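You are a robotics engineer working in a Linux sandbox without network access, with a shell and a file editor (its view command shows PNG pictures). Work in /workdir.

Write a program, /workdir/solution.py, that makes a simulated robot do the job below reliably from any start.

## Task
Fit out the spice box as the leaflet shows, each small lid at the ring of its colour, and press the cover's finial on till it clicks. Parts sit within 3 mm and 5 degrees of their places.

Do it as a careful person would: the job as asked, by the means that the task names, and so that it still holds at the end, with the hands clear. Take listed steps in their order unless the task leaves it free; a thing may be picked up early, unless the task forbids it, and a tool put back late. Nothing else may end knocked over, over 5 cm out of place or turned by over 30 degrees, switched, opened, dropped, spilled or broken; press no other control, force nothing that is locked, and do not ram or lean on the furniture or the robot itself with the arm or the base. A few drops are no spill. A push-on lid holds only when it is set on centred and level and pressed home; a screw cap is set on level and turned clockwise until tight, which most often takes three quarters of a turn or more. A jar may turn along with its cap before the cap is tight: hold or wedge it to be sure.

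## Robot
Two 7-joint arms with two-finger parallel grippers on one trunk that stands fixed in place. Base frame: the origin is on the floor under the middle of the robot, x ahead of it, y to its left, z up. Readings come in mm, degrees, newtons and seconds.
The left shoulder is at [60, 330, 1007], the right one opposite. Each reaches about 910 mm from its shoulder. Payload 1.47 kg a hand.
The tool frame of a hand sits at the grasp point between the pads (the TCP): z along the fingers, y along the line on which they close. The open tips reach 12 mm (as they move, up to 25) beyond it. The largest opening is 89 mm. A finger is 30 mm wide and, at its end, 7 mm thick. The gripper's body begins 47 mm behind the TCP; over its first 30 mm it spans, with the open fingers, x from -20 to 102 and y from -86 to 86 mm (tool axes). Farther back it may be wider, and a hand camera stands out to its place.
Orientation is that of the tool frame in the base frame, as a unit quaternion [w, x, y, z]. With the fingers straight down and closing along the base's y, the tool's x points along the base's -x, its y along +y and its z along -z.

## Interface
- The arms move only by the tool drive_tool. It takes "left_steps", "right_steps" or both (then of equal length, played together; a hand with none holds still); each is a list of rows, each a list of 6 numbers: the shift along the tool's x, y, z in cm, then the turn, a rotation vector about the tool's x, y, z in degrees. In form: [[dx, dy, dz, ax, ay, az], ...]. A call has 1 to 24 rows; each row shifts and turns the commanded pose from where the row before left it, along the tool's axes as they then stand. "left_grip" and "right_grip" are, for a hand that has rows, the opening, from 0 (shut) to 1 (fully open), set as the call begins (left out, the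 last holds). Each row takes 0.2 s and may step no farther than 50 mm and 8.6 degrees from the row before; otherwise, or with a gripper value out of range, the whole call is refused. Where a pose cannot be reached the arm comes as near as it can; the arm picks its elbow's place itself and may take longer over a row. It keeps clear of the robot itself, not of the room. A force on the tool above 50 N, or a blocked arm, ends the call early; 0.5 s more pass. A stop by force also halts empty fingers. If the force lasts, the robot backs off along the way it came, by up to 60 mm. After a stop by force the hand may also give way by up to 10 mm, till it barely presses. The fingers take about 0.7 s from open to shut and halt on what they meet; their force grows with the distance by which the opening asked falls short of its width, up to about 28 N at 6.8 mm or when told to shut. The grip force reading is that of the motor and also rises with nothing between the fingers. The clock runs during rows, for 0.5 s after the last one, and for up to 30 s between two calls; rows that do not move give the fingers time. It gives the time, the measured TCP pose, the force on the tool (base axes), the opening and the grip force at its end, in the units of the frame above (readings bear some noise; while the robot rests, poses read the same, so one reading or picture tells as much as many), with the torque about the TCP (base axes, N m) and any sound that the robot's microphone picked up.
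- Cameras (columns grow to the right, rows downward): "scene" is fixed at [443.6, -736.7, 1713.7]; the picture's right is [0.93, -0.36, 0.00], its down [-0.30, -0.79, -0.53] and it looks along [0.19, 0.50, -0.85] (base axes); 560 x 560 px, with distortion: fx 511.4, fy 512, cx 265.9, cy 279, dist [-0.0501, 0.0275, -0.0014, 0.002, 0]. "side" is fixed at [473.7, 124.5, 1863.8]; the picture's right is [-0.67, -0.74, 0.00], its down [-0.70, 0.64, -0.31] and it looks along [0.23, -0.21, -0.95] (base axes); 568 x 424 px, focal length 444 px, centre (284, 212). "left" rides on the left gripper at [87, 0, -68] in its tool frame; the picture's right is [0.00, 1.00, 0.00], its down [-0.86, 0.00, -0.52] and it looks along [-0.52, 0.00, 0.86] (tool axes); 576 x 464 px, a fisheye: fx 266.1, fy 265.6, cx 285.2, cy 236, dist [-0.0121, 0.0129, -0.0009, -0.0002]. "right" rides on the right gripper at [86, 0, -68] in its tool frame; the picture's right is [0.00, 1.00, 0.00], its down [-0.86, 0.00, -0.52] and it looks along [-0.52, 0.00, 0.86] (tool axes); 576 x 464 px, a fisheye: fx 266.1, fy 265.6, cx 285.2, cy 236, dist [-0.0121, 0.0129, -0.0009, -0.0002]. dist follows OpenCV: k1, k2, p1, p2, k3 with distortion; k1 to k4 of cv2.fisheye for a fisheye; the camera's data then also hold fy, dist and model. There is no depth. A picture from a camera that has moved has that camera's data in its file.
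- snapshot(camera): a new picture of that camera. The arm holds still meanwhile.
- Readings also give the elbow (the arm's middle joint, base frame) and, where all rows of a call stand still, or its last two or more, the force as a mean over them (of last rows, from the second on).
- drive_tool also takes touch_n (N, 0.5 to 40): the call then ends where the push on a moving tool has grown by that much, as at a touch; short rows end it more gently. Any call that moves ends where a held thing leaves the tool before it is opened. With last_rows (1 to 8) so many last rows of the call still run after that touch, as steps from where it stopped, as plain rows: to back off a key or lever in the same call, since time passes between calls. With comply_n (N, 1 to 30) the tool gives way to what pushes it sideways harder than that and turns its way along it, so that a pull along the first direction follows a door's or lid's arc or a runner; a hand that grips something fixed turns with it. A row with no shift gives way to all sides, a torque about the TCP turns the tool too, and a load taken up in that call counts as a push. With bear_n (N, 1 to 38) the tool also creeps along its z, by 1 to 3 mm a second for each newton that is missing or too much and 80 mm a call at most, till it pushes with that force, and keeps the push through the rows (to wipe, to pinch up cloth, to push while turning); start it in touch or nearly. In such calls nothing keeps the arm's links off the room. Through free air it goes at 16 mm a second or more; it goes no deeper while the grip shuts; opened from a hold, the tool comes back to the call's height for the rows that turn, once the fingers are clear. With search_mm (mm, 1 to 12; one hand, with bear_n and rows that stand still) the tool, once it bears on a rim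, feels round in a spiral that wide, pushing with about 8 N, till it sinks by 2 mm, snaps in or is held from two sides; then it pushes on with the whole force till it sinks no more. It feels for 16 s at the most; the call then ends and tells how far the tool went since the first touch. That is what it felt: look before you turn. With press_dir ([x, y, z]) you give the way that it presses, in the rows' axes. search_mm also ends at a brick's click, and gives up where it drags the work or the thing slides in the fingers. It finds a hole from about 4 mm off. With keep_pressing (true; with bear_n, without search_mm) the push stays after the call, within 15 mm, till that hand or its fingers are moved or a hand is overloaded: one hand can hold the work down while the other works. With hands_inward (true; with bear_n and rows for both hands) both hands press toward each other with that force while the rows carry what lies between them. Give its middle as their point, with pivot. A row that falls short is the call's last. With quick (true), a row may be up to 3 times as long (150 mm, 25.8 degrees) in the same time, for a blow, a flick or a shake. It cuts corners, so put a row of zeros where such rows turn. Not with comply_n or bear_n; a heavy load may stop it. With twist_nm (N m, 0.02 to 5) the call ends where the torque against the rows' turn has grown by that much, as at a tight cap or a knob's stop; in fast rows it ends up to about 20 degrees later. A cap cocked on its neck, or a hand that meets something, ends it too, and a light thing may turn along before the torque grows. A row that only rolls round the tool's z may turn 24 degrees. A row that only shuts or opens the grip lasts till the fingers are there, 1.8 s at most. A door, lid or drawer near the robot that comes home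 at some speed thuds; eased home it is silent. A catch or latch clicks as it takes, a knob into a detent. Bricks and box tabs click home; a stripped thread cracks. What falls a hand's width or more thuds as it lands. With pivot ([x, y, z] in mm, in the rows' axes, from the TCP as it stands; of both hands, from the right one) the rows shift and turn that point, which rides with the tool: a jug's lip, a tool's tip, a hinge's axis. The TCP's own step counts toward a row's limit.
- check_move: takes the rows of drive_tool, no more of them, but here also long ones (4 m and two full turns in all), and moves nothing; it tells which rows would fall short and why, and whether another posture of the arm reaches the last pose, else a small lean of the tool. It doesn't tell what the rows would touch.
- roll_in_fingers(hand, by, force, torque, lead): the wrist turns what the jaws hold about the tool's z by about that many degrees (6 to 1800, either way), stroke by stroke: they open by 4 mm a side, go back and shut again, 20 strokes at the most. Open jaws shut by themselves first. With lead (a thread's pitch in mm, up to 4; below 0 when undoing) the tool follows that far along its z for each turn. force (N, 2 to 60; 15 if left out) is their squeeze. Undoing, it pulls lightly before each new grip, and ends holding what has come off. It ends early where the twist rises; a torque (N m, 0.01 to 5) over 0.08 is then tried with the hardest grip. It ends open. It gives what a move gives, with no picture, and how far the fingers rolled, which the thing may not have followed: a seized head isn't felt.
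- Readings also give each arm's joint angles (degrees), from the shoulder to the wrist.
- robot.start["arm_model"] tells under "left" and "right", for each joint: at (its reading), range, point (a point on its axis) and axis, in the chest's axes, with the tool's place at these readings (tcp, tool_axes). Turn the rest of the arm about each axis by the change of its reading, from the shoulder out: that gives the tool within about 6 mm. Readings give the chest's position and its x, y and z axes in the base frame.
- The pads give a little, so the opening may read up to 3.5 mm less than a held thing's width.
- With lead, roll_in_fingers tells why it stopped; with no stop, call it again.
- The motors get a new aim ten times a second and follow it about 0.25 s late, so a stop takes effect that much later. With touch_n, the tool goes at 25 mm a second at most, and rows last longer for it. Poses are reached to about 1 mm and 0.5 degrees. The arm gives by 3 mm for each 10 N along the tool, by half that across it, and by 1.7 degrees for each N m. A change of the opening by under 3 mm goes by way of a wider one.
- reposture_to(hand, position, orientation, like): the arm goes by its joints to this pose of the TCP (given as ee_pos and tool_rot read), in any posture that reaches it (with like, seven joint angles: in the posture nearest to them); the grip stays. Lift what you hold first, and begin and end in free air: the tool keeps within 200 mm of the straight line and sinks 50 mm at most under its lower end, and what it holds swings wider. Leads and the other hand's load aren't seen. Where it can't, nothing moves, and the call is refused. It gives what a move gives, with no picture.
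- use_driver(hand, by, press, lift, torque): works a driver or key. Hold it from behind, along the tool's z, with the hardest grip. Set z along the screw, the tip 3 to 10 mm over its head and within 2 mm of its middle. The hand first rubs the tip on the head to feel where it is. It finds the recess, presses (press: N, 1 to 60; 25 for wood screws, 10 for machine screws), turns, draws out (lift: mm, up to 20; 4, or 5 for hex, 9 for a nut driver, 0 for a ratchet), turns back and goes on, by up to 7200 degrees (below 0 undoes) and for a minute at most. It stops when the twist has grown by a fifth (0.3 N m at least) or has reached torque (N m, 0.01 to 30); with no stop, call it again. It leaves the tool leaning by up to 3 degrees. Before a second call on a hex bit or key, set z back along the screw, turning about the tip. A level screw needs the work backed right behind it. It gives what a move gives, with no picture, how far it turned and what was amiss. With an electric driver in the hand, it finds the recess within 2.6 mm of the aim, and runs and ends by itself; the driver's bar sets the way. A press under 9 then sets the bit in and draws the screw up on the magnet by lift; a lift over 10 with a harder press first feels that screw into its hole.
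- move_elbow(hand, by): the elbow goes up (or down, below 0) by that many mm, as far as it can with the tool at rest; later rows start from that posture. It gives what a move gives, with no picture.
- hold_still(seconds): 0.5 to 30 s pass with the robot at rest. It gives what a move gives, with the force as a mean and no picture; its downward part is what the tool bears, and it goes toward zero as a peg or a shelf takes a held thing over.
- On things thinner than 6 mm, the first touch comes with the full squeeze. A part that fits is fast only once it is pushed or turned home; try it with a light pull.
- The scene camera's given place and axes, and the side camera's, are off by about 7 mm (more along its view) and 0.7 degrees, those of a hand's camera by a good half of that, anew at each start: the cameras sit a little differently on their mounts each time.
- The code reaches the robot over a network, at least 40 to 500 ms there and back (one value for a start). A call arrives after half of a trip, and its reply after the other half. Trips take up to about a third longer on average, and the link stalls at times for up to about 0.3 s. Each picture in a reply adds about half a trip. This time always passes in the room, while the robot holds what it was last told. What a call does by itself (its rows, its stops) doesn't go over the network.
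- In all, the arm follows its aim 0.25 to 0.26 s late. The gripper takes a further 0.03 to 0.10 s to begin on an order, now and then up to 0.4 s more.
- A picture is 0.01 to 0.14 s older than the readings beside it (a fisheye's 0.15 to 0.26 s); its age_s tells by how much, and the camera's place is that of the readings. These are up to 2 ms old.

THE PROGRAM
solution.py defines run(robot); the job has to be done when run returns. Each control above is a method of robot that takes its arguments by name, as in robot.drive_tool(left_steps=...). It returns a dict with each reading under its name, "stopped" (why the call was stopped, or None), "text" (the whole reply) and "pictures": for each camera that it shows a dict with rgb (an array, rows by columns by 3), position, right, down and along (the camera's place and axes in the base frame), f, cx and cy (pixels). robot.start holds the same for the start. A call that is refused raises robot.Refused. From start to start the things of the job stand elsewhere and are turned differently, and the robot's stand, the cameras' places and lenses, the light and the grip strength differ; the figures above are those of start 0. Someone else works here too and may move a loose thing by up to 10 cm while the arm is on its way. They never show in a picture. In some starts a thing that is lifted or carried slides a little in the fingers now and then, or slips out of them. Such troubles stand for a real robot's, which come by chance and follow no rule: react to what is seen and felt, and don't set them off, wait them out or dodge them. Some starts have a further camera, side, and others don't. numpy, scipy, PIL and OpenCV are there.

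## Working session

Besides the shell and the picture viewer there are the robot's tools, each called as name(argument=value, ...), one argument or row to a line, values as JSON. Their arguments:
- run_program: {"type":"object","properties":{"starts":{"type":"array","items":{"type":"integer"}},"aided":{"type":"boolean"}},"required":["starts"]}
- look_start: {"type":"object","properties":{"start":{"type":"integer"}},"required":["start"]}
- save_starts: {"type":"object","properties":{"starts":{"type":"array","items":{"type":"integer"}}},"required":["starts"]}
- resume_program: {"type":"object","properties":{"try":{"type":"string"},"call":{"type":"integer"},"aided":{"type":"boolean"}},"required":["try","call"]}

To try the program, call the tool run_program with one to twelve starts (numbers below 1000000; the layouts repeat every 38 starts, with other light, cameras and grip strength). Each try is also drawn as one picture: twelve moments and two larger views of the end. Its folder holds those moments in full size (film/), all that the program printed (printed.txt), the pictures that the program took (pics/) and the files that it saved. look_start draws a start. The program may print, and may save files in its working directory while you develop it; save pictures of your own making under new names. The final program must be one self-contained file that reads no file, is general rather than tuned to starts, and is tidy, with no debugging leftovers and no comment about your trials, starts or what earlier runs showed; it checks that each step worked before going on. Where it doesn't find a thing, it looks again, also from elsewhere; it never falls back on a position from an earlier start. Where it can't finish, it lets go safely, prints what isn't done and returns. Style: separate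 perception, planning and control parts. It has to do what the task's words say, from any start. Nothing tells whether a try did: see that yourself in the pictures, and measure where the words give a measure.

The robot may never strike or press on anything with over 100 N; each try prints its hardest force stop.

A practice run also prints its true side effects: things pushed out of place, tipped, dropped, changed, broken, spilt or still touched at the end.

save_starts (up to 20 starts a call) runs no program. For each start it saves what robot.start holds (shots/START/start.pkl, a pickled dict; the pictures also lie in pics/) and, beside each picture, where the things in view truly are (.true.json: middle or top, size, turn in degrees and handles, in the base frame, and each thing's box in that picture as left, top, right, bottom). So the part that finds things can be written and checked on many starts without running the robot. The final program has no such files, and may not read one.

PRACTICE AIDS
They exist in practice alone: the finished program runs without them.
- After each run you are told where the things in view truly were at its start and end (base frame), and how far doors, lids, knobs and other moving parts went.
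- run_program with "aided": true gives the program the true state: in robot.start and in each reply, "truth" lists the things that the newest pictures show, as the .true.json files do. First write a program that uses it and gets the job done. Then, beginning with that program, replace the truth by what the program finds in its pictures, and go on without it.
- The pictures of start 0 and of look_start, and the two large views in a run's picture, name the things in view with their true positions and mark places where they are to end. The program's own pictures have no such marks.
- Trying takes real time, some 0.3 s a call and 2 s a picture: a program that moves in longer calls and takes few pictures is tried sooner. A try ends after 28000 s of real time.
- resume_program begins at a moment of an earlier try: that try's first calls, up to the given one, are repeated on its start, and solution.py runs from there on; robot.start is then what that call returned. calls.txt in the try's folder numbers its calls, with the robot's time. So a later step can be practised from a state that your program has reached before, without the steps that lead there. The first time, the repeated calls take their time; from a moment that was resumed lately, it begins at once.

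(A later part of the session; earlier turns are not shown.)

```bash
cd /workdir && cat src/b_strays.py src/c_planning.py
```

```text
# ---- parts that have fallen, and may lie any way up

KNOB, COLOUR_WEIGHT = 6.0, 0.25                       # how far above a part's middle its colour is read; what that counts
# The stages of a fit: the blur in pixels, the size of the steps, the poses kept and the steps tried.
FIT_STAGES = ((1.8, 1.8, 1200, 12), (1.2, 1.2, 400, 25), (0.8, 0.7, 150, 40), (0.5, 0.4, 80, 50))


class Stray(namedtuple("Stray", "kind middle up merit")):
    """A part in any pose: its middle and the direction of its axis."""

    @property
    def pose(self):
        """The frame at the middle of its underside, with z along its axis."""
        first = unit(np.cross(self.up, (0.01, 1.0, 0.02)))
        return Pose(self.middle - self.kind.height / 2 * self.up,
                    np.column_stack([first, np.cross(self.up, first), self.up]))


def directions(count):
    """Unit vectors spread evenly over a sphere, from the top down."""
    height = 1 - (2 * np.arange(count) + 1) / count
    return heading(np.arange(count) * 137.5) * np.sqrt(1 - height ** 2)[:, None] + height[:, None] * UP


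def outline(profile, elevation, count=64):
    """Points on the edges that a turned part shows, with the edges' directions; x is toward the eye."""
    profile, eye = np.array(profile, float), turned((0, -elevation, 0))[:, 0]
    slopes, edges = unit(np.diff(profile, axis=0)), []
    for k, (radius, height) in enumerate(profile[1:-1]):
        spokes = heading(np.linspace(0, 360, int(6.3 * radius), endpoint=False))
        first, second = ((slope[1] * spokes - slope[0] * UP) @ eye > 0 for slope in slopes[k:k + 2])
        shown = (first != second) | (first & (slopes[k] @ slopes[k + 1] < 0.3))
        edges.append(np.hstack([radius * spokes + height * UP, np.cross(UP, spokes)])[shown])
    for start, end, slope in zip(profile, profile[1:], slopes):
        if abs(slope[0] * eye[2]) < abs(slope[1] * eye[0]):
            angle = np.degrees(np.arccos(slope[0] * eye[2] / (slope[1] * eye[0])))
            for spoke in heading(np.array([angle, -angle])):
                line = np.linspace(start, end, int(np.linalg.norm(end - start)) + 1) @ (spoke, UP)
                edges.append(np.hstack([line, np.tile(slope @ (spoke, UP), (len(line), 1))]))
    edges = np.vstack(edges)
    section = cv2.fillPoly(np.zeros((800, 800), np.uint8), [np.rint(4 * (profile + (0, 65))).astype(np.int32)], 1)
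    rays = 4 * (edges[:, None, :3] + np.arange(1.0, 60.0, 0.5)[:, None] * eye + 65 * UP)
    hidden = cv2.erode(section, None)[rays[..., 2].astype(int), np.hypot(rays[..., 0], rays[..., 1]).astype(int)]
    edges = edges[~hidden.any(1)]
    length = np.cumsum(np.linalg.norm(np.cross(edges[:, 3:], eye), axis=1))
    return edges[np.searchsorted(length, (np.arange(count) + 0.5) / count * length[-1])]


@functools.cache
def outlines(kind):
    return np.array([outline(PROFILES[kind], elevation) for elevation in range(-90, 91, 3)])


def edges_shown(kind, ups, eyes):
    """A part's outline, from its middle, and the outline's directions, for each axis and line of sight."""
    rise = (eyes * ups).sum(-1, keepdims=True)
    toward = unit(eyes - rise * ups + 1e-6)
    frames = np.stack([toward, np.cross(ups, toward), ups], 1)
    table = outlines(kind)[np.rint(np.degrees(np.arcsin(0.9999 * rise[:, 0])) / 3).astype(int) + 30]
    return (table[..., :3] - kind.height / 2 * UP) @ frames, table[..., 3:] @ frames


def likeness(image, kind, colours):
    """How much each pixel looks like the part's knob: brass, or painted in one of these colours."""
    if kind is LID:
        traits = paint_traits(cv2.GaussianBlur(image, (0, 0), 1.0))
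        mismatch = np.min([np.linalg.norm(traits - paint_traits(PAINT[COLOURS[k]]), axis=-1) for k in colours], axis=0)
        return np.clip(1.5 - 4 * mismatch, 0, 1)
    return np.clip(4 * brassiness(image) - 1, 0, 1) * (kind is not CUP)


class Cues:
    """What a view shows of a part: its colour, and edges as complex numbers with twice their angle."""

    def __init__(self, view, kind, colours, blur):
        down, right = np.gradient(cv2.GaussianBlur(view.image, (0, 0), 0.7), axis=(0, 1))
        edges = ((down - 1j * right) ** 2).sum(-1)
        edges *= view.clear / (cv2.dilate(np.abs(edges), None) + 3 * np.median(np.abs(edges)[view.clear > 0]))
        edges = gaussian_filter(edges, blur) * (1 + blur / 2)
        self.view, self.edges = view, (edges / np.maximum(np.abs(edges), 1.0)).astype(np.complex64)
        self.colour = gaussian_filter(likeness(view.image, kind, colours), 4.0) ** 2 * view.clear

    def pixels(self, points):
        return (self.view.project(points) @ (1, 1j)).astype(np.complex64)

    def index(self, pixels):
        return tuple(np.clip(np.rint(part).astype(int), 0, size - 1)
                     for part, size in zip((pixels.imag, pixels.real), self.edges.shape))


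def agreement(edges, steps):
    """How well edges run along these steps in the picture (-1..1)."""
    return (edges.conj() * steps / (steps.conj() + 1e-9)).real


def rough_poses(cues, kind, low, high, step=3.0):
    """Rows of score, middle and axis: the poses within a block at which a part's outline shows best."""
    margin = int(np.hypot(kind.radius, kind.height / 2) / step) + 1
    spans = (np.arange(first - margin * step, last + margin * step, step) for first, last in zip(low, high))
    grid = np.stack(np.meshgrid(*spans, indexing="ij"), -1)
    runs = directions(80)[:40]
    volumes, seen = np.zeros((len(runs) + 1, *grid.shape[:3]), np.float32), 0.0
    for cue in cues:
        pixels = cue.pixels(grid)
        index, steps = cue.index(pixels), np.gradient(pixels)
        edges = cue.edges[index]
        for volume, run in zip(volumes, runs.tolist()):
            volume += agreement(edges, run[0] * steps[0] + run[1] * steps[1] + run[2] * steps[2])
        volumes[-1] += cue.colour[index]
        seen += cue.view.clear[index]
    volumes /= np.maximum(seen, 0.6 * len(cues))
    middles = grid[margin:-margin, margin:-margin, margin:-margin]

    def shifted(volume, point):
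        corner = margin + np.rint(point / step).astype(int)
        return volume[tuple(slice(first, first + size) for first, size in zip(corner, middles.shape))]

    ups, poses = directions(360), []
    eye = unit(np.mean([cue.view.place for cue in cues], axis=0) - (low + high) / 2)
    for up, points, along in zip(ups, *edges_shown(kind, ups, eye)):
        score = sum(shifted(volumes[k], point) for k, point in zip(np.abs(along @ runs.T).argmax(1), points))
        score = score / len(points) + COLOUR_WEIGHT * shifted(volumes[-1], KNOB * up)
        peaks = np.nonzero((score == maximum_filter(score, 5)) & (score > 0.1))
        poses.append(np.column_stack([score[peaks], middles[peaks], np.tile(up, (len(peaks[0]), 1))]))
    return np.vstack(poses)


def pose_scores(cues, kind, middles, ups):
    """How well the views show a part at each of these poses."""
    total, seen = 0.0, 0.0
    for cue in cues:
        points, along = edges_shown(kind, ups, unit(cue.view.place - middles))
        pixels = cue.pixels(middles[:, None] + points)
        index = cue.index(pixels)
        total += agreement(cue.edges[index], cue.pixels(middles[:, None] + points + along) - pixels).mean(1)
        total += COLOUR_WEIGHT * cue.colour[cue.index(cue.pixels(middles + KNOB * ups))]
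        seen += cue.view.clear[index].mean(1)
    return total / np.maximum(seen, 0.6 * len(cues))


def distinct(poses, count):
    """The best few of the scored poses that are not much alike."""
    poses, kept = poses[np.argsort(-poses[:, 0])], []
    while len(poses) and len(kept) < count:
        kept.append(poses[0].copy())
        poses = poses[np.linalg.norm((poses[:, 1:] - poses[0, 1:]) * (1, 1, 1, 20, 20, 20), axis=1) > 9]
    return np.array(kept).reshape(-1, 7)


def blemish(view, face):
    """How far the disc with its middle at this place is from being plain steel; None if it is hidden."""
    colours, seen = view.sample(face + heading(np.arange(0, 360, 15.0))[:, None] * np.linspace(2, 17, 6)[None, :, None])
    if seen.mean() < 0.7:
        return None
    colours = colours[seen > 0] + 10.0
    usual = np.median(colours, axis=0)
    return np.abs(colours - usual).mean() / usual.mean() + max(np.ptp(usual) / usual.max() - 0.45, 0)


def face_merit(views, stray, colours):
    """What a part's faces add to the merit of a pose: a cup's bright rim, a lid's paint, their plain undersides."""
    kind = stray.kind
    tops, bottoms = ([view for view in (view.within(stray._replace(up=up).pose) for view in views)
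                      if unit(view.place - kind.mark_height * UP)[2] > 0.3] for up in (stray.up, -stray.up))
    merits = []
    if kind is CUP:
        rim = CUP.height * UP
        merits += [(min(0.5 * rim_line(view, rim) - 0.15, 0.2) if unit(view.place - rim)[2] > 0.6 else 0.06)
                   - 0.4 * smoothness(view, rim) for view in tops]
        merits += [0.4 * smoothness(view, rim) - 0.3 for view in bottoms]
    if kind is LID:
        paints = (paint_at(view, (LID.mark_height + 1) * UP, *LID_PAINT) for view in tops)
        merits += [0.2 - paint_mismatch(paint)[colours].min() for paint in paints if paint is not None]
        blemishes = (blemish(view, LID.height * UP) for view in bottoms)
        merits += [0.25 - 2 * amount for amount in blemishes if amount is not None]
    return np.median(merits) if merits else 0.0


def sunk(kind, poses, floor):
    """How much deeper than a fit's error each of these poses reaches under the floor."""
    return np.maximum(floor - 2 + depth_below(kind, poses[:, 4:]) - poses[:, 3], 0)


def fit_poses(views, kind, colours, poses, floor, possible=lambda poses: poses):
    """Moves poses by small random steps for as long as the views agree better; returns the best."""
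    random, spreads = np.random.default_rng(0), np.array([0, 1, 1, 1, 0.05, 0.05, 0.05])
    for blur, spread, count, rounds in FIT_STAGES:
        cues, poses = [Cues(view, kind, colours, blur) for view in views], distinct(possible(poses), count)
        neighbours = np.repeat(poses[:4], 20, axis=0)            # an edge may have been taken for the one beside it
        poses = np.vstack([poses, neighbours + 2 * spreads * random.normal(size=neighbours.shape)])
        poses[:, 0] = -np.inf
        for k in range(rounds):
            sizes = random.uniform(0.2, 1, (len(poses), 1)) * spread * min(k, 1)
            trials = poses + random.normal(size=poses.shape) * sizes * spreads
            trials[:, 4:] = unit(trials[:, 4:])
            trials[:, 0] = pose_scores(cues, kind, trials[:, 1:4], trials[:, 4:]) - 0.1 * sunk(kind, trials, floor)
            poses = np.where(trials[:, :1] > poses[:, :1], trials, poses)
    return distinct(possible(poses), 50)


def find_strays(views, kind, colours, low, high, taken):
    """The likeliest poses of a fallen part, well apart, in a block on the bench but outside the taken places."""
    def possible(poses):
        mirrored = (kind is BOSS) & (poses[:, 6] < 0.7)          # the boss's image in the cover
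        return poses[(gaps(poses[:, 1:4], taken) > 0) & (sunk(kind, poses, low[2]) < 3) & ~mirrored]

    poses = rough_poses([Cues(view, kind, colours, FIT_STAGES[0][0]) for view in views], kind, low + 10 * UP, high)
    strays = [Stray(kind, pose[1:4], pose[4:], pose[0]) for pose in fit_poses(views, kind, colours, poses, low[2], possible)]
    strays = sorted((stray._replace(merit=stray.merit + face_merit(views, stray, colours)) for stray in strays),
                    key=lambda stray: -stray.merit)
    trace("strays", kind.name, *[(round(s.merit, 2), s.middle.round(), round(lean_of(s.pose)), round(azimuth_of(s.up))) for s in strays[:4]])  #dbg
    return [stray for k, stray in enumerate(strays) if all(apart(stray.middle, other.middle) > 25 for other in strays[:k])]


# ======================================================================================
# Planning
# ======================================================================================

WRIST_BLOCKS = (((20, 102), (-45, 45), (-100, -47)), ((-50, 50), (-50, 50), (-HAND_LENGTH, -77)))
PAD_SPOTS = ((0, 12), (0, 5), (-10, 5), (10, 5))       # across a finger and back from its tip, the surest first
SETTING_TILTS = (-30, 58)                              # the leans of the hand that keep it off the bench

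# A pinch on a fallen part: what it costs, the tool's pose and the part's width.
Pinch = namedtuple("Pinch", "cost pose width")


def hand_axes(azimuth, tilt):
    """Fingers down and leaning toward the azimuth, closing level, with the camera on top."""
    ahead, angle = heading(azimuth), np.radians(tilt)
    x, z = np.cos(angle) * ahead + np.sin(angle) * UP, np.sin(angle) * ahead - np.cos(angle) * UP
    return np.column_stack([x, np.cross(z, x), z])


def pinch_pose(corner, azimuth, tilt, width):
    """The pose at which the lower corners of the fingers flank a point."""
    axes = hand_axes(azimuth, tilt)
    return Pose(corner - axes @ (-FINGER_HALF_WIDTH, 0.0, tip_reach(width)), axes)


def spare_reach(shoulder, pose):
    """How much farther the arm could stretch at this pose."""
    wrist = pose.place - HAND_LENGTH * pose.axes[:, 2] - shoulder
    along = wrist @ pose.axes[:, 2]
    return ARM_LENGTH - np.hypot(along, np.linalg.norm(wrist - along * pose.axes[:, 2]) - WRIST_OFFSET)


def viewing_pose(shoulder, camera, eye, swing=0.0, tilt=35.0):
    """The pose that brings the camera to the eye point, or as near as the arm reaches with ease."""
    outward = azimuth_of(eye - shoulder)
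    axes = hand_axes(outward + swing, tilt)
    poses = (Pose(eye - axes @ camera - back * heading(outward), axes) for back in range(0, 600, 5))
    return next(pose for pose in poses if spare_reach(shoulder, pose) > 20)


@functools.cache
def hand_points(opening):
    """Points all over the hand, in the tool frame."""
    return np.vstack([np.stack(np.meshgrid(*(np.linspace(*span, 5) for span in block)), -1).reshape(-1, 3)
                      for block in hand_blocks(opening) + WRIST_BLOCKS])


def hand_at(pose, opening):
    return hand_points(opening) @ pose.axes.T + pose.place


def clearance(pose, opening, obstacles):
    """The least gap between the hand and the obstacles."""
    return gaps(hand_at(pose, opening), obstacles).min()


def pose_cost(shoulder, pose, opening, obstacles):
    """What speaks against a pose: a stretched arm, and little room for the hand."""
    reach = spare_reach(shoulder, pose)
    if reach < 3:
        return np.inf
    gap = clearance(pose, opening, obstacles)
    return max(0, 30 - reach) / 2 + max(0, 6 - gap) + 20 * max(0, 1.5 - gap)


def best_pinch(shoulder, corner, tilt, width, opening, obstacles):
    """The pinch that best keeps clear of the obstacles and of a stretched arm."""
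    outward = azimuth_of(corner - shoulder)
    poses = {swing: pinch_pose(corner, outward + swing, tilt, width) for swing in range(-60, 61, 10)}
    return poses[min(poses, key=lambda swing: abs(swing) / 10 + pose_cost(shoulder, poses[swing], opening, obstacles))]


def best_tilt(shoulder, kind, corners):
    """The lean of the hand, the same at all these pinch points, that leaves the arm some reach; or None."""
    for tilt, least in ((38, 25), (42, 20), (46, 15), (50, 6)):
        poses = (pinch_pose(corner, azimuth_of(corner - shoulder), tilt, kind.width) for corner in corners)
        if all(spare_reach(shoulder, pose) > least for pose in poses):
            return tilt
    return None


def liner_pinch(shoulder, liner, seat):
    """The tool's pose in the liner's frame that serves both where it lies and at its seat, or None.

    The fingers go into two holes with one between them: a narrower pinch wedges itself out."""
    holes = hole_offsets(0.0)[:7]
    middles = (np.roll(holes, 1, axis=0) + np.roll(holes, -1, axis=0)) / 2
    for tilt, least in ((42, 20), (46, 12), (50, 2)):
        pinches = [pinch_pose(middle - SPAN_DEPTH * UP, azimuth_of(-middle), tilt, SPAN) for middle in 1.04 * middles]
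        reaches = [min(spare_reach(shoulder, composed(frame, pinch)) for frame in (liner, seat)) for pinch in pinches]
        if max(reaches) > least:
            return pinches[int(np.argmax(reaches))]
    return None


def strain(shoulder, pose):
    """What a pose costs by being turned away from the hand's usual lean."""
    usual = hand_axes(azimuth_of(pose.place - shoulder), 25)
    return (np.linalg.norm(turn_between(usual, pose.axes)) / 50) ** 2


def withdrawn(pose, way):
    return Pose(pose.place - way * pose.axes[:, 2], pose.axes)


def gap_to_part(kind, points):
    """The least gap between a part and points in its frame."""
    radius, height = np.hypot(points[:, 0], points[:, 1]), points[:, 2]
    return min(np.max([radius - max(r0, r1), height - max(h0, h1), min(h0, h1) - height], axis=0).min()
               for (r0, h0), (r1, h1) in zip(PROFILES[kind], PROFILES[kind][1:]))


def pinches_across(kind):
    """Pinches across the axis of an upright part, in its frame; the cost is that of setting it down so held."""
    for tilt, (along, width), (rank, (across, depth)) in itertools.product(
            range(-130, 151, 10), WAISTS[kind], enumerate(PAD_SPOTS)):
        axes = hand_axes(0, tilt)
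        pose = Pose((kind.height / 2 + along) * UP - axes @ (across, 0, tip_reach(width) - depth), axes)
        points = hand_at(pose, width + 4)
        if gap_to_part(kind, points) > 1.5:
            setting = np.clip(tilt, *SETTING_TILTS)
            slant = hand_axes(0, setting) @ axes.T
            drop = -depth_below(kind, slant[:, 2]) - ((points - kind.height / 2 * UP) @ slant[2]).min()
            yield Pinch(rank + abs(tilt - setting) / 4 + max(0, -setting) / 15 + max(0, drop + 2) / 2, pose, width)


def stray_pinch(shoulder, stray, obstacles, failed):
    """The best pinch on a fallen part that is unlike the poses that have failed."""
    best = Pinch(np.inf, None, 0.0)
    frames = [Pose(stray.pose.place, stray.pose.axes @ turned(spin * UP)) for spin in range(0, 360, 12)]
    for pinch, frame in itertools.product(sorted(pinches_across(stray.kind), key=lambda pinch: pinch.cost), frames):
        pose = composed(frame, pinch.pose)
        cost = pinch.cost + strain(shoulder, pose) + 8 * sum(
            apart(pose.place, other.place) < 25 and np.linalg.norm(turn_between(pose.axes, other.axes)) < 30
            for other in failed)
        if cost < best.cost and lean_of(pose) > 180 - SETTING_TILTS[1]:
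            cost += max(pose_cost(shoulder, withdrawn(pose, way), pinch.width + 16, obstacles) for way in (0, 25, 50))
            best = min(best, Pinch(cost, pose, pinch.width), key=lambda pinch: pinch.cost)
    return best


def setting_pose(shoulder, stray, pinch, spot, obstacles):
    """The tool's pose that sets a pinched part on a spot, as near upright as may be; None without room."""
    held = seen_from(pinch.pose, Pose(stray.middle, stray.pose.axes))
    tilt = np.clip(np.degrees(np.arctan2(held.axes[0, 2], -held.axes[2, 2])), *SETTING_TILTS)
    choices = []
    for azimuth in range(0, 360, 15):
        axes = hand_axes(azimuth, tilt)
        up = axes @ held.axes[:, 2]
        pose = Pose(spot + depth_below(stray.kind, up) * UP - axes @ held.place, axes)
        outward = max(up @ heading(azimuth_of(spot - shoulder)) - 0.25, 0)    # toppled that way, it is hard to right
        cost = strain(shoulder, pose) + pose_cost(shoulder, pose, pinch.width + 20, obstacles)
        choices += [(cost + 12 * outward, pose)] * bool(cost < 5)
    return min(choices, key=lambda choice: choice[0])[1] if choices else None


def hang(start, goal):
    """How far the hand gets below its TCP as it turns from one pose to another."""
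    turn = turn_between(start.axes, goal.axes)
    return -min((hand_points(FULL_OPENING) @ (start.axes @ turned(share * turn))[2]).min() for share in np.linspace(0, 1, 9))


def way_over(start, goal, height):
    """Up, across and down, with the TCP no lower than the height on the way across."""
    ends = [Pose(at_height(end.place, max(end.place[2], height)), end.axes) for end in (start, goal)]
    return ends + [goal]


def rows_along(start, way, pace):
    """The rows of drive_tool for straight legs through the poses, with a short halt at each corner."""
    rows = []
    for goal in way:
        shift, turn = goal.place - start.place, turn_between(start.axes, goal.axes)
        count = int(np.ceil(max(np.linalg.norm(shift) / pace, np.linalg.norm(turn) / 8.0) - 1e-6))
        if count and rows:
            rows.append(np.zeros(6))
        for k in range(count):
            rows.append(np.r_[(start.axes @ turned(turn * k / count)).T @ shift / 10, turn] / count)
        start = goal
    return [row.tolist() for row in rows]


def free_spot(near, radius, obstacles, usable):
    """The usable place nearest to the given one where a part has room all round, or None."""
    spots = grid_around(near, 300, 15).reshape(-1, 3)
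    for spot in sorted(spots, key=lambda spot: apart(spot, near)):
        if all(apart(spot, top) > radius + other + 25 for top, other in obstacles) and usable(spot):
            return spot
    return None


def height_over(start, goal, radius, obstacles):
    """The top of the highest obstacle near the straight way of something that wide."""
    way = np.linspace(start[:2], goal[:2], 60)
    return max((top[2] for top, other in obstacles
                if np.linalg.norm(way - top[:2], axis=1).min() < radius + other + 15), default=-np.inf)


def assign_lids(lids, holes):
    """The lid for each of the holes that one fits, so that the colours agree best."""
    mismatch = np.array([lid.mismatch[holes] for lid in lids]).reshape(len(lids), len(holes))
    return {holes[column]: lids[row] for row, column in zip(*linear_sum_assignment(np.minimum(mismatch, 0.6)))
            if mismatch[row, column] < min(0.55, lids[row].mismatch.min() + 0.15)}


class Scene:
    """What is known of the bench: its height, the box, what is fitted and what stands loose."""

    def __init__(self):
        self.bench = BENCH_HEIGHT
        self.box = None                                # the middle of its rim
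        self.liner = None                              # once it is in the box
        self.fitted = [None] * 8                       # the kind of part on top at each hole
        self.clarity = [0.0] * 8                       # how plainly that last showed; below 0 if not at all
        self.covered = False
        self.parts = []

    def level(self, place, height):
        return at_height(place, self.bench + height)

    def loose(self, kind):
        return [part for part in self.parts if part.kind is kind]

    def lacking(self, kind):
        """The holes that still lack a cup, or a lid."""
        return [hole for hole, top in enumerate(self.fitted) if CONTENTS.index(top) < CONTENTS.index(kind)]

    def lids_at_hand(self):
        return assign_lids(self.loose(LID), self.lacking(LID))

    def missing_colours(self):
        return [hole for hole in self.lacking(LID) if hole not in self.lids_at_hand()]

    def is_short_of(self, kind):
        if kind is LID:
            return bool(self.missing_colours())
        return len(self.loose(kind)) < (len(self.lacking(CUP)) if kind is CUP else 1)

    def covers(self):
        """The underside's middle of the cover, if its place is known."""
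        return [self.level(self.box, COVER.seat)] if self.covered else [part.place for part in self.loose(COVER)]

    def obstacles(self, without=None):
        """All that stands on the bench but for one loose part, or what is in one hole; the box is last."""
        things = [Obstacle(part.place + height * UP, radius) for part in self.parts if part is not without
                  for radius, height in (COVER_STEPS if part.kind is COVER else [(part.kind.radius, part.kind.height)])]
        for hole, kind in enumerate(self.fitted):
            if kind and hole != without and not self.covered:
                things.append(Obstacle(self.level(self.liner.hole(hole), CUP.seat + CUP.height + 2 * (kind is LID)), 24.0))
                things += [Obstacle(self.level(self.liner.hole(hole), LID.seat + LID.height), 8.0)] * (kind is LID)
        things += [Obstacle(self.level(self.box, COVER.seat + height), radius) for radius, height in COVER_STEPS] * self.covered
        return things + [Obstacle(self.level(self.box, BOX_HEIGHT), BOX_RADIUS)]

    def top_near(self, place):
        """The height over the bench of the tallest thing round a place."""
        return height_over(place, place, 200, self.obstacles() + [Obstacle(self.level(place, 30), 0)]) - self.bench

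    def taken(self):
        """Where the middle of a fallen part can't be."""
        places = [part.place for part in self.parts if part.kind is not COVER]
        places += [self.liner.hole(hole) for hole, kind in enumerate(self.fitted)
                   if kind and self.clarity[hole] > 0.08 and not self.covered]
        return ([Obstacle(self.level(place, 200), 18.0) for place in places]
                + [Obstacle(place + height * UP, radius) for place in self.covers() for radius, height in ((100, 30), (20, 68))])
```

```bash
cd /workdir && cat src/d_control.py && sed -n 1,300p src/e_job.py
```

```text
# ======================================================================================
# Control
# ======================================================================================

STILL = [0.0] * 6
ELBOW_UP = [0, -10, 0, 135, 0, 10, 0]
FAST, CARRYING = 45.0, 25.0                            # mm a row


class Trouble(Exception):
    """A step did not work; the message tells what is amiss."""


class Refusal(Trouble):
    """The robot would not make a move."""


class Slipped(Trouble):
    """The part is no longer between the fingers."""

    def __init__(self, place):
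        super().__init__("a part has slipped out of the fingers")
        self.place = place


class Arm:
    """One arm with its gripper and its camera. Both arms share the newest readings."""

    def __init__(self, robot, side, readings):
        self.robot, self.side, self.readings = robot, side, readings
        self.shoulder = np.array(readings["chest position"]) + SHOULDERS[side] @ np.array(readings["chest axes"])
        self.mount = Mount(readings["pictures"][side], self.pose)
        self.load = None                               # the width of what the fingers should hold
        self.clicked = False                           # whether something has clicked during its moves

    @property
    def pose(self):
        quaternion = np.roll(self.readings[f"{self.side}_tool_rot"], -1)
        return Pose(np.array(self.readings[f"{self.side}_ee_pos"], float), Rotation.from_quat(quaternion).as_matrix())

    @property
    def opening(self):
        return self.readings[f"{self.side}_opening"]

    @property
    def pace(self):
        return CARRYING if self.load else FAST

    def _call(self, control, **arguments):
        try:
            reply = control(**arguments)
        except self.robot.Refused as refusal:
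            raise Refusal(f"the {self.side} arm refuses a move: {refusal}") from refusal
        self.readings.update(reply)
        self.clicked |= any(sound in str(reply.get("heard")) for sound in ("snap", "click"))
        if self.load and (self.opening < self.load - 5 or "left the tool" in (reply["stopped"] or "")):
            self.load = None
            raise Slipped(self.pose.place)

    def _drive(self, rows, **options):
        """Plays the rows; returns why they were stopped, or None."""
        for first in range(0, len(rows), 24):
            self._call(self.robot.drive_tool, **{f"{self.side}_steps": rows[first:first + 24]}, **options)
            if self.readings["stopped"]:
                return self.readings["stopped"]
        return None

    def reaches(self, *way, pace=FAST, opening=None, rest=1, **options):
        """Goes straight through the poses; tells whether it got to the last."""
        if opening is not None:
            options[f"{self.side}_grip"] = opening / FULL_OPENING
        stopped = self._drive(rows_along(self.pose, way, pace) + [STILL] * rest, **options)
        return not stopped and np.linalg.norm(self.pose.place - way[-1].place) < 10

    def move(self, *way, **options):
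        """Goes straight through the poses, and once more to the last if it ended a little short."""
        if self.reaches(*way, **options):
            return
        nearly = not self.readings["stopped"] and np.linalg.norm(self.pose.place - way[-1].place) < 25
        if not nearly or not self.reaches(way[-1], **options):
            raise Trouble(f"the {self.side} arm can't get to {way[-1].place.round()}")

    def travel(self, goal, height, opening=None):
        """Goes to the pose by way of the height and comes to rest there; unwinds the wrist if need be."""
        arrived = self.reaches(*way_over(self.pose, goal, height), pace=self.pace, opening=opening, rest=2)
        if not arrived or self.is_twisted:
            self.swing_to(goal, height, opening)

    def swing_to(self, goal, height, opening=None):
        """Goes to the pose by way of the height, and takes a fresh posture well above that."""
        here, there = (Pose(at_height(end.place - 70 * heading(azimuth_of(end.place - self.shoulder)),
                                      max(end.place[2], height + 90)), end.axes) for end in (self.pose, goal))
        self.reaches(Pose(at_height(self.pose.place, max(self.pose.place[2], height)), here.axes), here,
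                     pace=self.pace, opening=opening)
        self.turn_over(there)
        self.move(*way_over(self.pose, goal, height), pace=self.pace, rest=2)

    def steady(self, goal):
        """Trims the pose by the readings; the joints' friction leaves it a little off."""
        for _ in range(4):
            miss = goal.place - self.pose.place
            if np.hypot(*miss[:2]) < 0.5 and abs(miss[2]) < 2.0:
                return
            share = 1.0 if np.linalg.norm(miss) > 2.0 else 0.5
            self.move(Pose(self.pose.place + share * miss, goal.axes), pace=10)
        if apart(goal.place, self.pose.place) > 2.5:
            raise Trouble(f"the {self.side} arm falls short of {goal.place.round()}")

    def lower(self, goal, force, pace=5.0):
        """Goes down till the pose or a touch; returns how far above the pose it ended."""
        if self.reaches(goal, pace=pace, touch_n=force) and self.pose.place[2] > goal.place[2] + 2:
            self.reaches(goal, pace=pace, touch_n=force)
        return self.pose.place[2] - goal.place[2]

    def press(self):
        """Bears straight down, harder by steps, till there is a click."""
        for force in (5, 10, 16):
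            if not self.clicked:
                self._drive([STILL] * 6, bear_n=force, press_dir=(self.pose.axes.T @ -UP).tolist())

    def pinch(self, width):
        """Shuts the fingers; tells whether something about that wide is between them."""
        self._drive([STILL], **{f"{self.side}_grip": 0.0})
        self.load = self.opening if abs(self.opening - width) < 4.5 else None
        return self.load is not None

    def release(self, opening):
        self.load = None
        self._drive([STILL], **{f"{self.side}_grip": opening / FULL_OPENING})

    def let_go(self, bench):
        """Lowers what the fingers hold onto whatever is beneath, and opens them."""
        self.lower(Pose(at_height(self.pose.place, bench), self.pose.axes), 3)
        self.release(min(self.opening + 18, FULL_OPENING))

    def turn_over(self, pose):
        """Brings the hand to a pose in free air by way of the joints, with the elbow up, if there is a way."""
        quaternion = np.roll(Rotation.from_matrix(pose.axes).as_quat(), 1)
        with contextlib.suppress(Refusal):
            self._call(self.robot.reposture_to, hand=self.side, position=pose.place.tolist(),
                       orientation=quaternion.tolist(), like=ELBOW_UP)

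    def weigh(self):
        """The weight that the tool bears."""
        self._call(self.robot.hold_still, seconds=2.0)
        return -self.readings[f"{self.side}_mean force"][2]

    @property
    def is_twisted(self):
        """Whether the forearm has rolled so far that the arm loses reach."""
        return abs(self.readings[f"{self.side}_joint angles"][4]) > 65

    def look(self):
        """A picture of the hand's camera, once the arm has settled."""
        self._call(self.robot.hold_still, seconds=0.9)
        picture = self.robot.snapshot(camera=self.side)["pictures"][self.side]
        return View(picture, self.mount, self.pose.place, self.opening)


# ======================================================================================
# The job
# ======================================================================================

PARKING = {"left": Pose(np.array([430.0, 520.0, 1020.0]), hand_axes(20, 35)),
           "right": Pose(np.array([470.0, -480.0, 1020.0]), hand_axes(-15, 35))}
# Height, way back, way aside, swing and tilt of the views that a camera is calibrated by.
CALIBRATION_VIEWS = ((200, 30, 0, 0, 30), (200, 50, -70, 40, 35), (200, 70, 70, 15, 48),
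                     (260, 110, 0, 0, 42), (200, 70, -70, -15, 48), (200, 50, 70, -40, 35))
# Way back, way aside, swing and tilt of the views from round a place.
ROUND_VIEWS = ((10, 0, 0, 35), (50, -95, 0, 38), (50, 95, 0, 38), (125, 0, 0, 44))
SURVEY_STOPS = (250, 100, -50, -200, -380, -560)
SEARCH_HALF = 120.0                                    # half the width of a block that is searched for fallen parts
SEARCH_PLACES = [np.array([x, y, 0.0]) for x in (640, 850) for y in (-580, -370, -160, 50, 260)]
POSSIBLE, LIKELY, CERTAIN = 0.33, 0.41, 0.55           # merits of a fallen part's pose
CLUTTER = 0.08                                         # the merit that the box's own edges lend to any pose
NUDGES = ((0, 0), (0, 0), (1.2, 0), (-1.2, 0), (0, 1.2), (0, -1.2))
TRIES = 6

# A part in the fingers, its underside's middle in the tool frame, and the hand's lean.
Hold = namedtuple("Hold", "part offset tilt")


class Job:
    def __init__(self, robot):
        readings = dict(robot.start)
        self.left, self.right = (Arm(robot, side, readings) for side in ("left", "right"))
        self.scene = Scene()
        self.level = self.scene.level
        self.hold = None
        self.put_back = None                           # puts down what the fingers hold
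        self.stocked = None                            # the kind of part whose places are up to date
        self.lost = None                               # where a part last got out of hand
        self.failed = []                               # the pinches that missed a fallen part

    # ---- getting about and looking

    def make_room(self, arm):
        other = self.left if arm is self.right else self.right
        if apart(other.pose.place, PARKING[other.side].place) > 30:
            self.park(other)

    def travel(self, arm, goal, opening=None, height=112.0):
        self.make_room(arm)
        arm.travel(goal, self.scene.bench + height + COVER.seat * self.scene.covered, opening)

    def park(self, arm):
        arm.travel(PARKING[arm.side], self.scene.bench + 180, FULL_OPENING)

    def look_from(self, arm, eye, swing=0.0, tilt=35.0):
        self.travel(arm, viewing_pose(arm.shoulder, arm.mount.place, eye, swing, tilt), FULL_OPENING)
        return arm.look()

    def look_at(self, arm, place, height=200.0, back=40.0, aside=0.0, swing=0.0, tilt=35.0):
        ahead = azimuth_of(place - arm.shoulder) + swing
        eye = self.level(place, height) - back * heading(ahead) + aside * heading(ahead + 90)
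        return self.look_from(arm, eye, swing, tilt)

    def look_round(self, place, height):
        """Views of a place from several sides, with the fingers above that height."""
        arm = self.left if place[1] > 60 else self.right
        return [self.look_at(arm, place, height + 135, *stance) for stance in ROUND_VIEWS]

    def get_ready(self):
        for arm in (self.left, self.right):
            arm.reaches(Pose(PARKING[arm.side].place, arm.pose.axes))
            arm.turn_over(PARKING[arm.side])

    def calibrate(self, arm, liner):
        """Corrects the arm's camera by views of the liner; returns where that truly is."""
        views = [self.look_at(arm, liner.middle, *stance) for stance in CALIBRATION_VIEWS]
        correction, liner, miss = calibrate(views, [find_liner(view, liner.middle, 130) for view in views])
        trace("calibrated", arm.side, correction, liner, miss)  #dbg
        if miss > 1.2:
            raise Trouble("the views of the liner don't agree")
        arm.mount.correction = correction
        return liner

    def search_liner(self, arm, places):
        for place in places:
            view = self.look_at(arm, self.level(place, 0), 260, 50)
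            liner = find_liner(view, self.level(place, LINER_HEIGHT + 8), 170)
            trace("liner", liner)  #dbg
            if liner.score > 0.55:
                return liner, view
        raise Trouble("the liner is not to be seen")

    def search_box(self):
        """The box's rim and the direction of its key."""
        arm = self.left
        for place in ((780, -150), (720, -270), (720, -20)):
            view = self.look_at(arm, self.level(place, 0), 260, 40)
            box = find_circle(view, self.level(place, BOX_HEIGHT), BOX_RIM, 160)
            trace("box", box)  #dbg
            for back, swing in ((45, -15), (15, 0), (60, 15)) if box.score > 0.3 else ():
                view = self.look_at(arm, box.middle, 200, back, 0, swing, 36)
                box = find_circle(view, box.middle, BOX_RIM, 15)
                key = find_key(view, box.middle)
                trace("box", box, key)  #dbg
                if box.score > 0.4 and key is not None:
                    return box.middle, key
        raise Trouble("the box or its key is not to be seen")

    def follow_box(self, view, reaches=(8, 130)):
        """Brings the place of the box with the liner in it up to date."""
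        scene = self.scene
        for reach in reaches:
            liner = follow_liner(view, scene.liner, scene.fitted, reach)
            if liner:
                scene.liner, scene.box = liner, self.level(liner.middle, BOX_HEIGHT)
                return
        raise Trouble("the box is not where it was")

    def inspect(self):
        """Brings what the holes hold up to date; a lid that lies askew doesn't count."""
        scene = self.scene
        self.follow_box(self.look_at(self.right, scene.box, 240, 20))
        views, lidded = self.look_round(scene.box, 95), []
        for hole in range(8):
            content, merit, lead = hole_content(views, scene.liner, hole)
            scene.clarity[hole] = merit if lead > 0.05 else -1.0
            if scene.clarity[hole] > 0:
                scene.fitted[hole] = content
                lidded += [hole] * (content is LID)
        for hole in lids_askew(views, scene.liner, lidded):
            scene.fitted[hole], scene.clarity[hole] = CUP, -1.0

    def survey(self, rows=(560,)):
        """Finds the parts that stand on the bench; returns those that stand where none did before."""
        scene, before = self.scene, self.scene.parts
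        views = [self.look_from(self.right, self.level((x, y), 265)) for x in rows for y in SURVEY_STOPS]
        scene.parts = find_parts(views, scene.bench, scene.box)
        return [part for part in scene.parts if all(apart(part.place, old.place) > 8 for old in before)]

    # ---- finding parts that have fallen, and standing them up

    def strays_in(self, kind, low, high, height):
        """The likeliest poses of a fallen part with its middle in a block; a cover is known by its boss."""
        scene = self.scene
        missed = [Obstacle(self.level(place, 200), 15.0) for place, _ in self.failed
                  if sum(apart(place, other) < 10 for other, _ in self.failed) > 2]
        views = self.look_round((low + high) / 2, height)
        strays = find_strays(views, BOSS if kind is COVER else kind, scene.missing_colours(), low, high, scene.taken() + missed)
        strays = (stray._replace(merit=stray.merit - CLUTTER * (apart(stray.middle, scene.box) < BOX_RADIUS)) for stray in strays)
        return sorted(strays, key=lambda stray: -stray.merit)

    def examine(self, kind, middle):
        """The pose of a part that seems to have its middle at this place, from close by; or None."""
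        height = max(self.scene.top_near(middle), middle[2] - self.scene.bench + 30, 65)
        strays = self.strays_in(kind, self.level(middle - 15, 0), middle + 15, height)
        if not strays or strays[0].merit < LIKELY:
            return None
        stray = strays[0]
        return stray._replace(kind=kind, middle=stray.middle - (kind.height - stray.kind.height) / 2 * stray.up)

    def search_stray(self, kind, places):
        """The likeliest fallen part round these places, or None; one that is beyond doubt ends the search."""
        found = []
        for place in places:
            height = self.scene.top_near(place) + (75 if kind is COVER else 45)
            strays = self.strays_in(kind, self.level(place - SEARCH_HALF, 0), self.level(place + SEARCH_HALF, height - 15), height)
            for rough in strays[:3]:
                stray = self.examine(kind, rough.middle) if rough.merit > POSSIBLE else None
                if stray and stray.merit > CERTAIN:
                    return stray
                found += [stray] if stray else []
        return max(found, key=lambda stray: stray.merit, default=None)

    def next_stray(self, kind):
        """Surveys the bench; returns a part of this kind that has to be stood up, if there is one."""
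        scene = self.scene
        new = [part for part in self.survey() if part.kind is kind]
        for part in new if self.lost is not None else ():
            scene.parts.remove(part)
            stray = self.examine(kind, part.place + (kind.height - 10 if kind is COVER else kind.height / 2) * UP)
            if stray and (lean_of(stray.pose) > 10 or stray.pose.place[2] > scene.bench + 4):
                return stray
            part.place = self.level(stray.middle, 0) if stray else part.place
            scene.parts.append(part)
        if not scene.is_short_of(kind):
            return None
        stray = self.search_stray(kind, [place for place in (self.lost, scene.box) if place is not None])
        if stray is None:
            self.survey((560, 720))
        return stray or self.search_stray(kind, SEARCH_PLACES if scene.is_short_of(kind) else ())

    def stand_up(self, stray):
        """Pinches a fallen part across its axis, turns it as near upright as the hand can and sets it on the bench."""
        scene, kind = self.scene, stray.kind
        obstacles = scene.obstacles() + [Obstacle(self.level(stray.middle, 0), np.inf)]
        failed = [pose for _, pose in self.failed]
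        arm, pinch = min(((arm, stray_pinch(arm.shoulder, stray, obstacles, failed)) for arm in (self.right, self.left)),
                         key=lambda choice: choice[1].cost)
        if pinch.pose is None:
            raise Trouble(f"the fallen {kind.name} is out of reach")
        spot = self.spot_for(kind, (630, stray.middle[1]), (arm,), room=15,
                             suits=lambda spot: setting_pose(arm.shoulder, stray, pinch, spot, obstacles[:-1]))
        setting, opening = setting_pose(arm.shoulder, stray, pinch, spot, obstacles[:-1]), pinch.width + 16
        trace("stand up", kind.name, stray.middle, lean_of(stray.pose), azimuth_of(stray.up), stray.merit, arm.side, "cost", pinch.cost, "w", pinch.width, "z", pinch.pose.axes[:, 2], "x", pinch.pose.axes[:, 0], "spot", spot, "z", setting.axes[:, 2], "x", setting.axes[:, 0], "left", lean_of(composed(setting, seen_from(pinch.pose, stray.pose))))  #dbg
        self.lost, self.put_back = stray.middle, None
        self.failed.append((stray.middle, pinch.pose))
        self.make_room(arm)
        arm.swing_to(withdrawn(pinch.pose, 50), max(stray.middle[2], scene.bench + scene.top_near(stray.middle)) + 70, opening)
        arm.lower(pinch.pose, 4)
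        if not arm.pinch(pinch.width):
            arm.release(opening)
            arm.reaches(withdrawn(arm.pose, 40), pace=10)
            raise Trouble(f"the fingers missed the fallen {kind.name}")
        self.failed.pop()
        top = max(height_over(stray.middle, spot, 100 + kind.radius, obstacles), stray.middle[2] - depth_below(kind, stray.up))
        arm.move(raised(arm.pose, 25), pace=8)
        arm.travel(raised(setting, 25), top + 15 + max(hang(arm.pose, setting), 35 + kind.height))
        arm.lower(raised(setting, -15), 3)
        arm.release(opening + 4)
        arm.move(withdrawn(arm.pose, 40), pace=15)
        self.lost = spot
        arm.swing_to(viewing_pose(arm.shoulder, arm.mount.place, self.level(spot, 265)), scene.bench + 150)

    def take_stock(self, kind):
        """Brings the places of the parts up to date, and stands up those of a kind that have fallen."""
        if self.stocked is kind:
            return
        for _ in range(TRIES):
            if kind in CONTENTS:
                self.inspect()
            stray = self.next_stray(kind)
            if stray is None:
                break
            self.stand_up(stray)
        self.stocked, self.lost = kind, None

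    def find(self, kind):
        """The loose part of a kind that is nearest to the box."""
        self.take_stock(kind)
        if not self.scene.loose(kind):
            raise Trouble(f"no loose {kind.name} is to be seen")
        return min(self.scene.loose(kind), key=lambda part: apart(part.place, self.scene.box))

    # ---- handling a round part

    def pick(self, arm, part, goal):
        """Looks at the part from close by and pinches it so that the hand also reaches the goal with it."""
        kind, scene = part.kind, self.scene
        tilt = best_tilt(arm.shoulder, kind, [place + kind.pinch * UP for place in (part.place, goal)])
        if tilt is None:
            raise Trouble(f"the {kind.name} or its place is out of reach")
        pose = best_pinch(arm.shoulder, part.place + kind.pinch * UP, tilt, kind.width, kind.opening, scene.obstacles(part))
        over = max(kind.height + 25, 53) - kind.pinch
        self.travel(arm, backed(raised(pose, over), 40), kind.opening)
        found = find_circle(arm.look(), part.place + kind.mark_height * UP, kind.mark, 15)
        trace("pick", kind.name, found, found.middle - part.place, tilt, azimuth_of(pose.axes[:, 2]))  #dbg
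        scene.parts.remove(part)
        self.lost = part.place
        if found.score < 0.45:
            raise Trouble(f"the {kind.name} is not where it was")
        place = at_height(found.middle, part.place[2])
        pose = Pose(pose.place + place - part.place, pose.axes)
        arm.move(raised(pose, kind.height - kind.pinch + 8))
        if arm.lower(pose, 4) > 3.5 or not arm.pinch(kind.width):
            arm.release(kind.opening)
            raise Trouble(f"the fingers missed the {kind.name}")
        self.hold = Hold(part, seen_from(arm.pose, Pose(place, np.eye(3))).place * (1, 0, 1), tilt)
        self.put_back = lambda: self.set_down(arm, self.spot_for(kind, place, (arm,)))

    def pose_for(self, arm, seat, obstacles):
        """The tool's pose with the underside of the held part at the seat."""
        kind, offset, tilt = self.hold.part.kind, self.hold.offset, self.hold.tilt
        axes = best_pinch(arm.shoulder, seat + kind.pinch * UP, tilt, kind.width, kind.width + 6, obstacles).axes
        return Pose(seat - axes @ offset, axes)

    def carry(self, arm, goal):
        """Goes to the pose, with the held part a little above all that is in its way."""
        kind, offset = self.hold.part.kind, self.hold.offset
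        ends = [pose.place + pose.axes @ offset for pose in (arm.pose, goal)]
        top = max(height_over(*ends, kind.radius + 25, self.scene.obstacles()), self.scene.bench) + 12
        arm.travel(goal, top - (goal.axes @ offset)[2])

    def set_down(self, arm, spot):
        part = self.hold.part
        pose = self.pose_for(arm, spot, self.scene.obstacles())
        self.carry(arm, raised(pose, 14))
        arm.lower(raised(pose, -4), 3)
        part.place = self.level(arm.pose.place + arm.pose.axes @ self.hold.offset, 0)
        arm.release(part.kind.opening)
        self.scene.parts.append(part)

    def spot_for(self, kind, near, arms, without=None, room=0, suits=lambda spot: True):
        """A free place on the bench that these arms reach with ease."""
        def usable(spot):
            tilts = (best_tilt(arm.shoulder, kind, [spot + kind.pinch * UP]) for arm in arms)
            return spot[0] > BENCH_EDGE + 25 + kind.radius + room and all(tilt in (38, 42) for tilt in tilts) and suits(spot)

        spot = free_spot(self.level(near, 0), kind.radius + room, self.scene.obstacles(without), usable)
        if spot is None:
            raise Trouble(f"there is no room to put the {kind.name} down")
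        return spot

    def bring_near(self, part):
```

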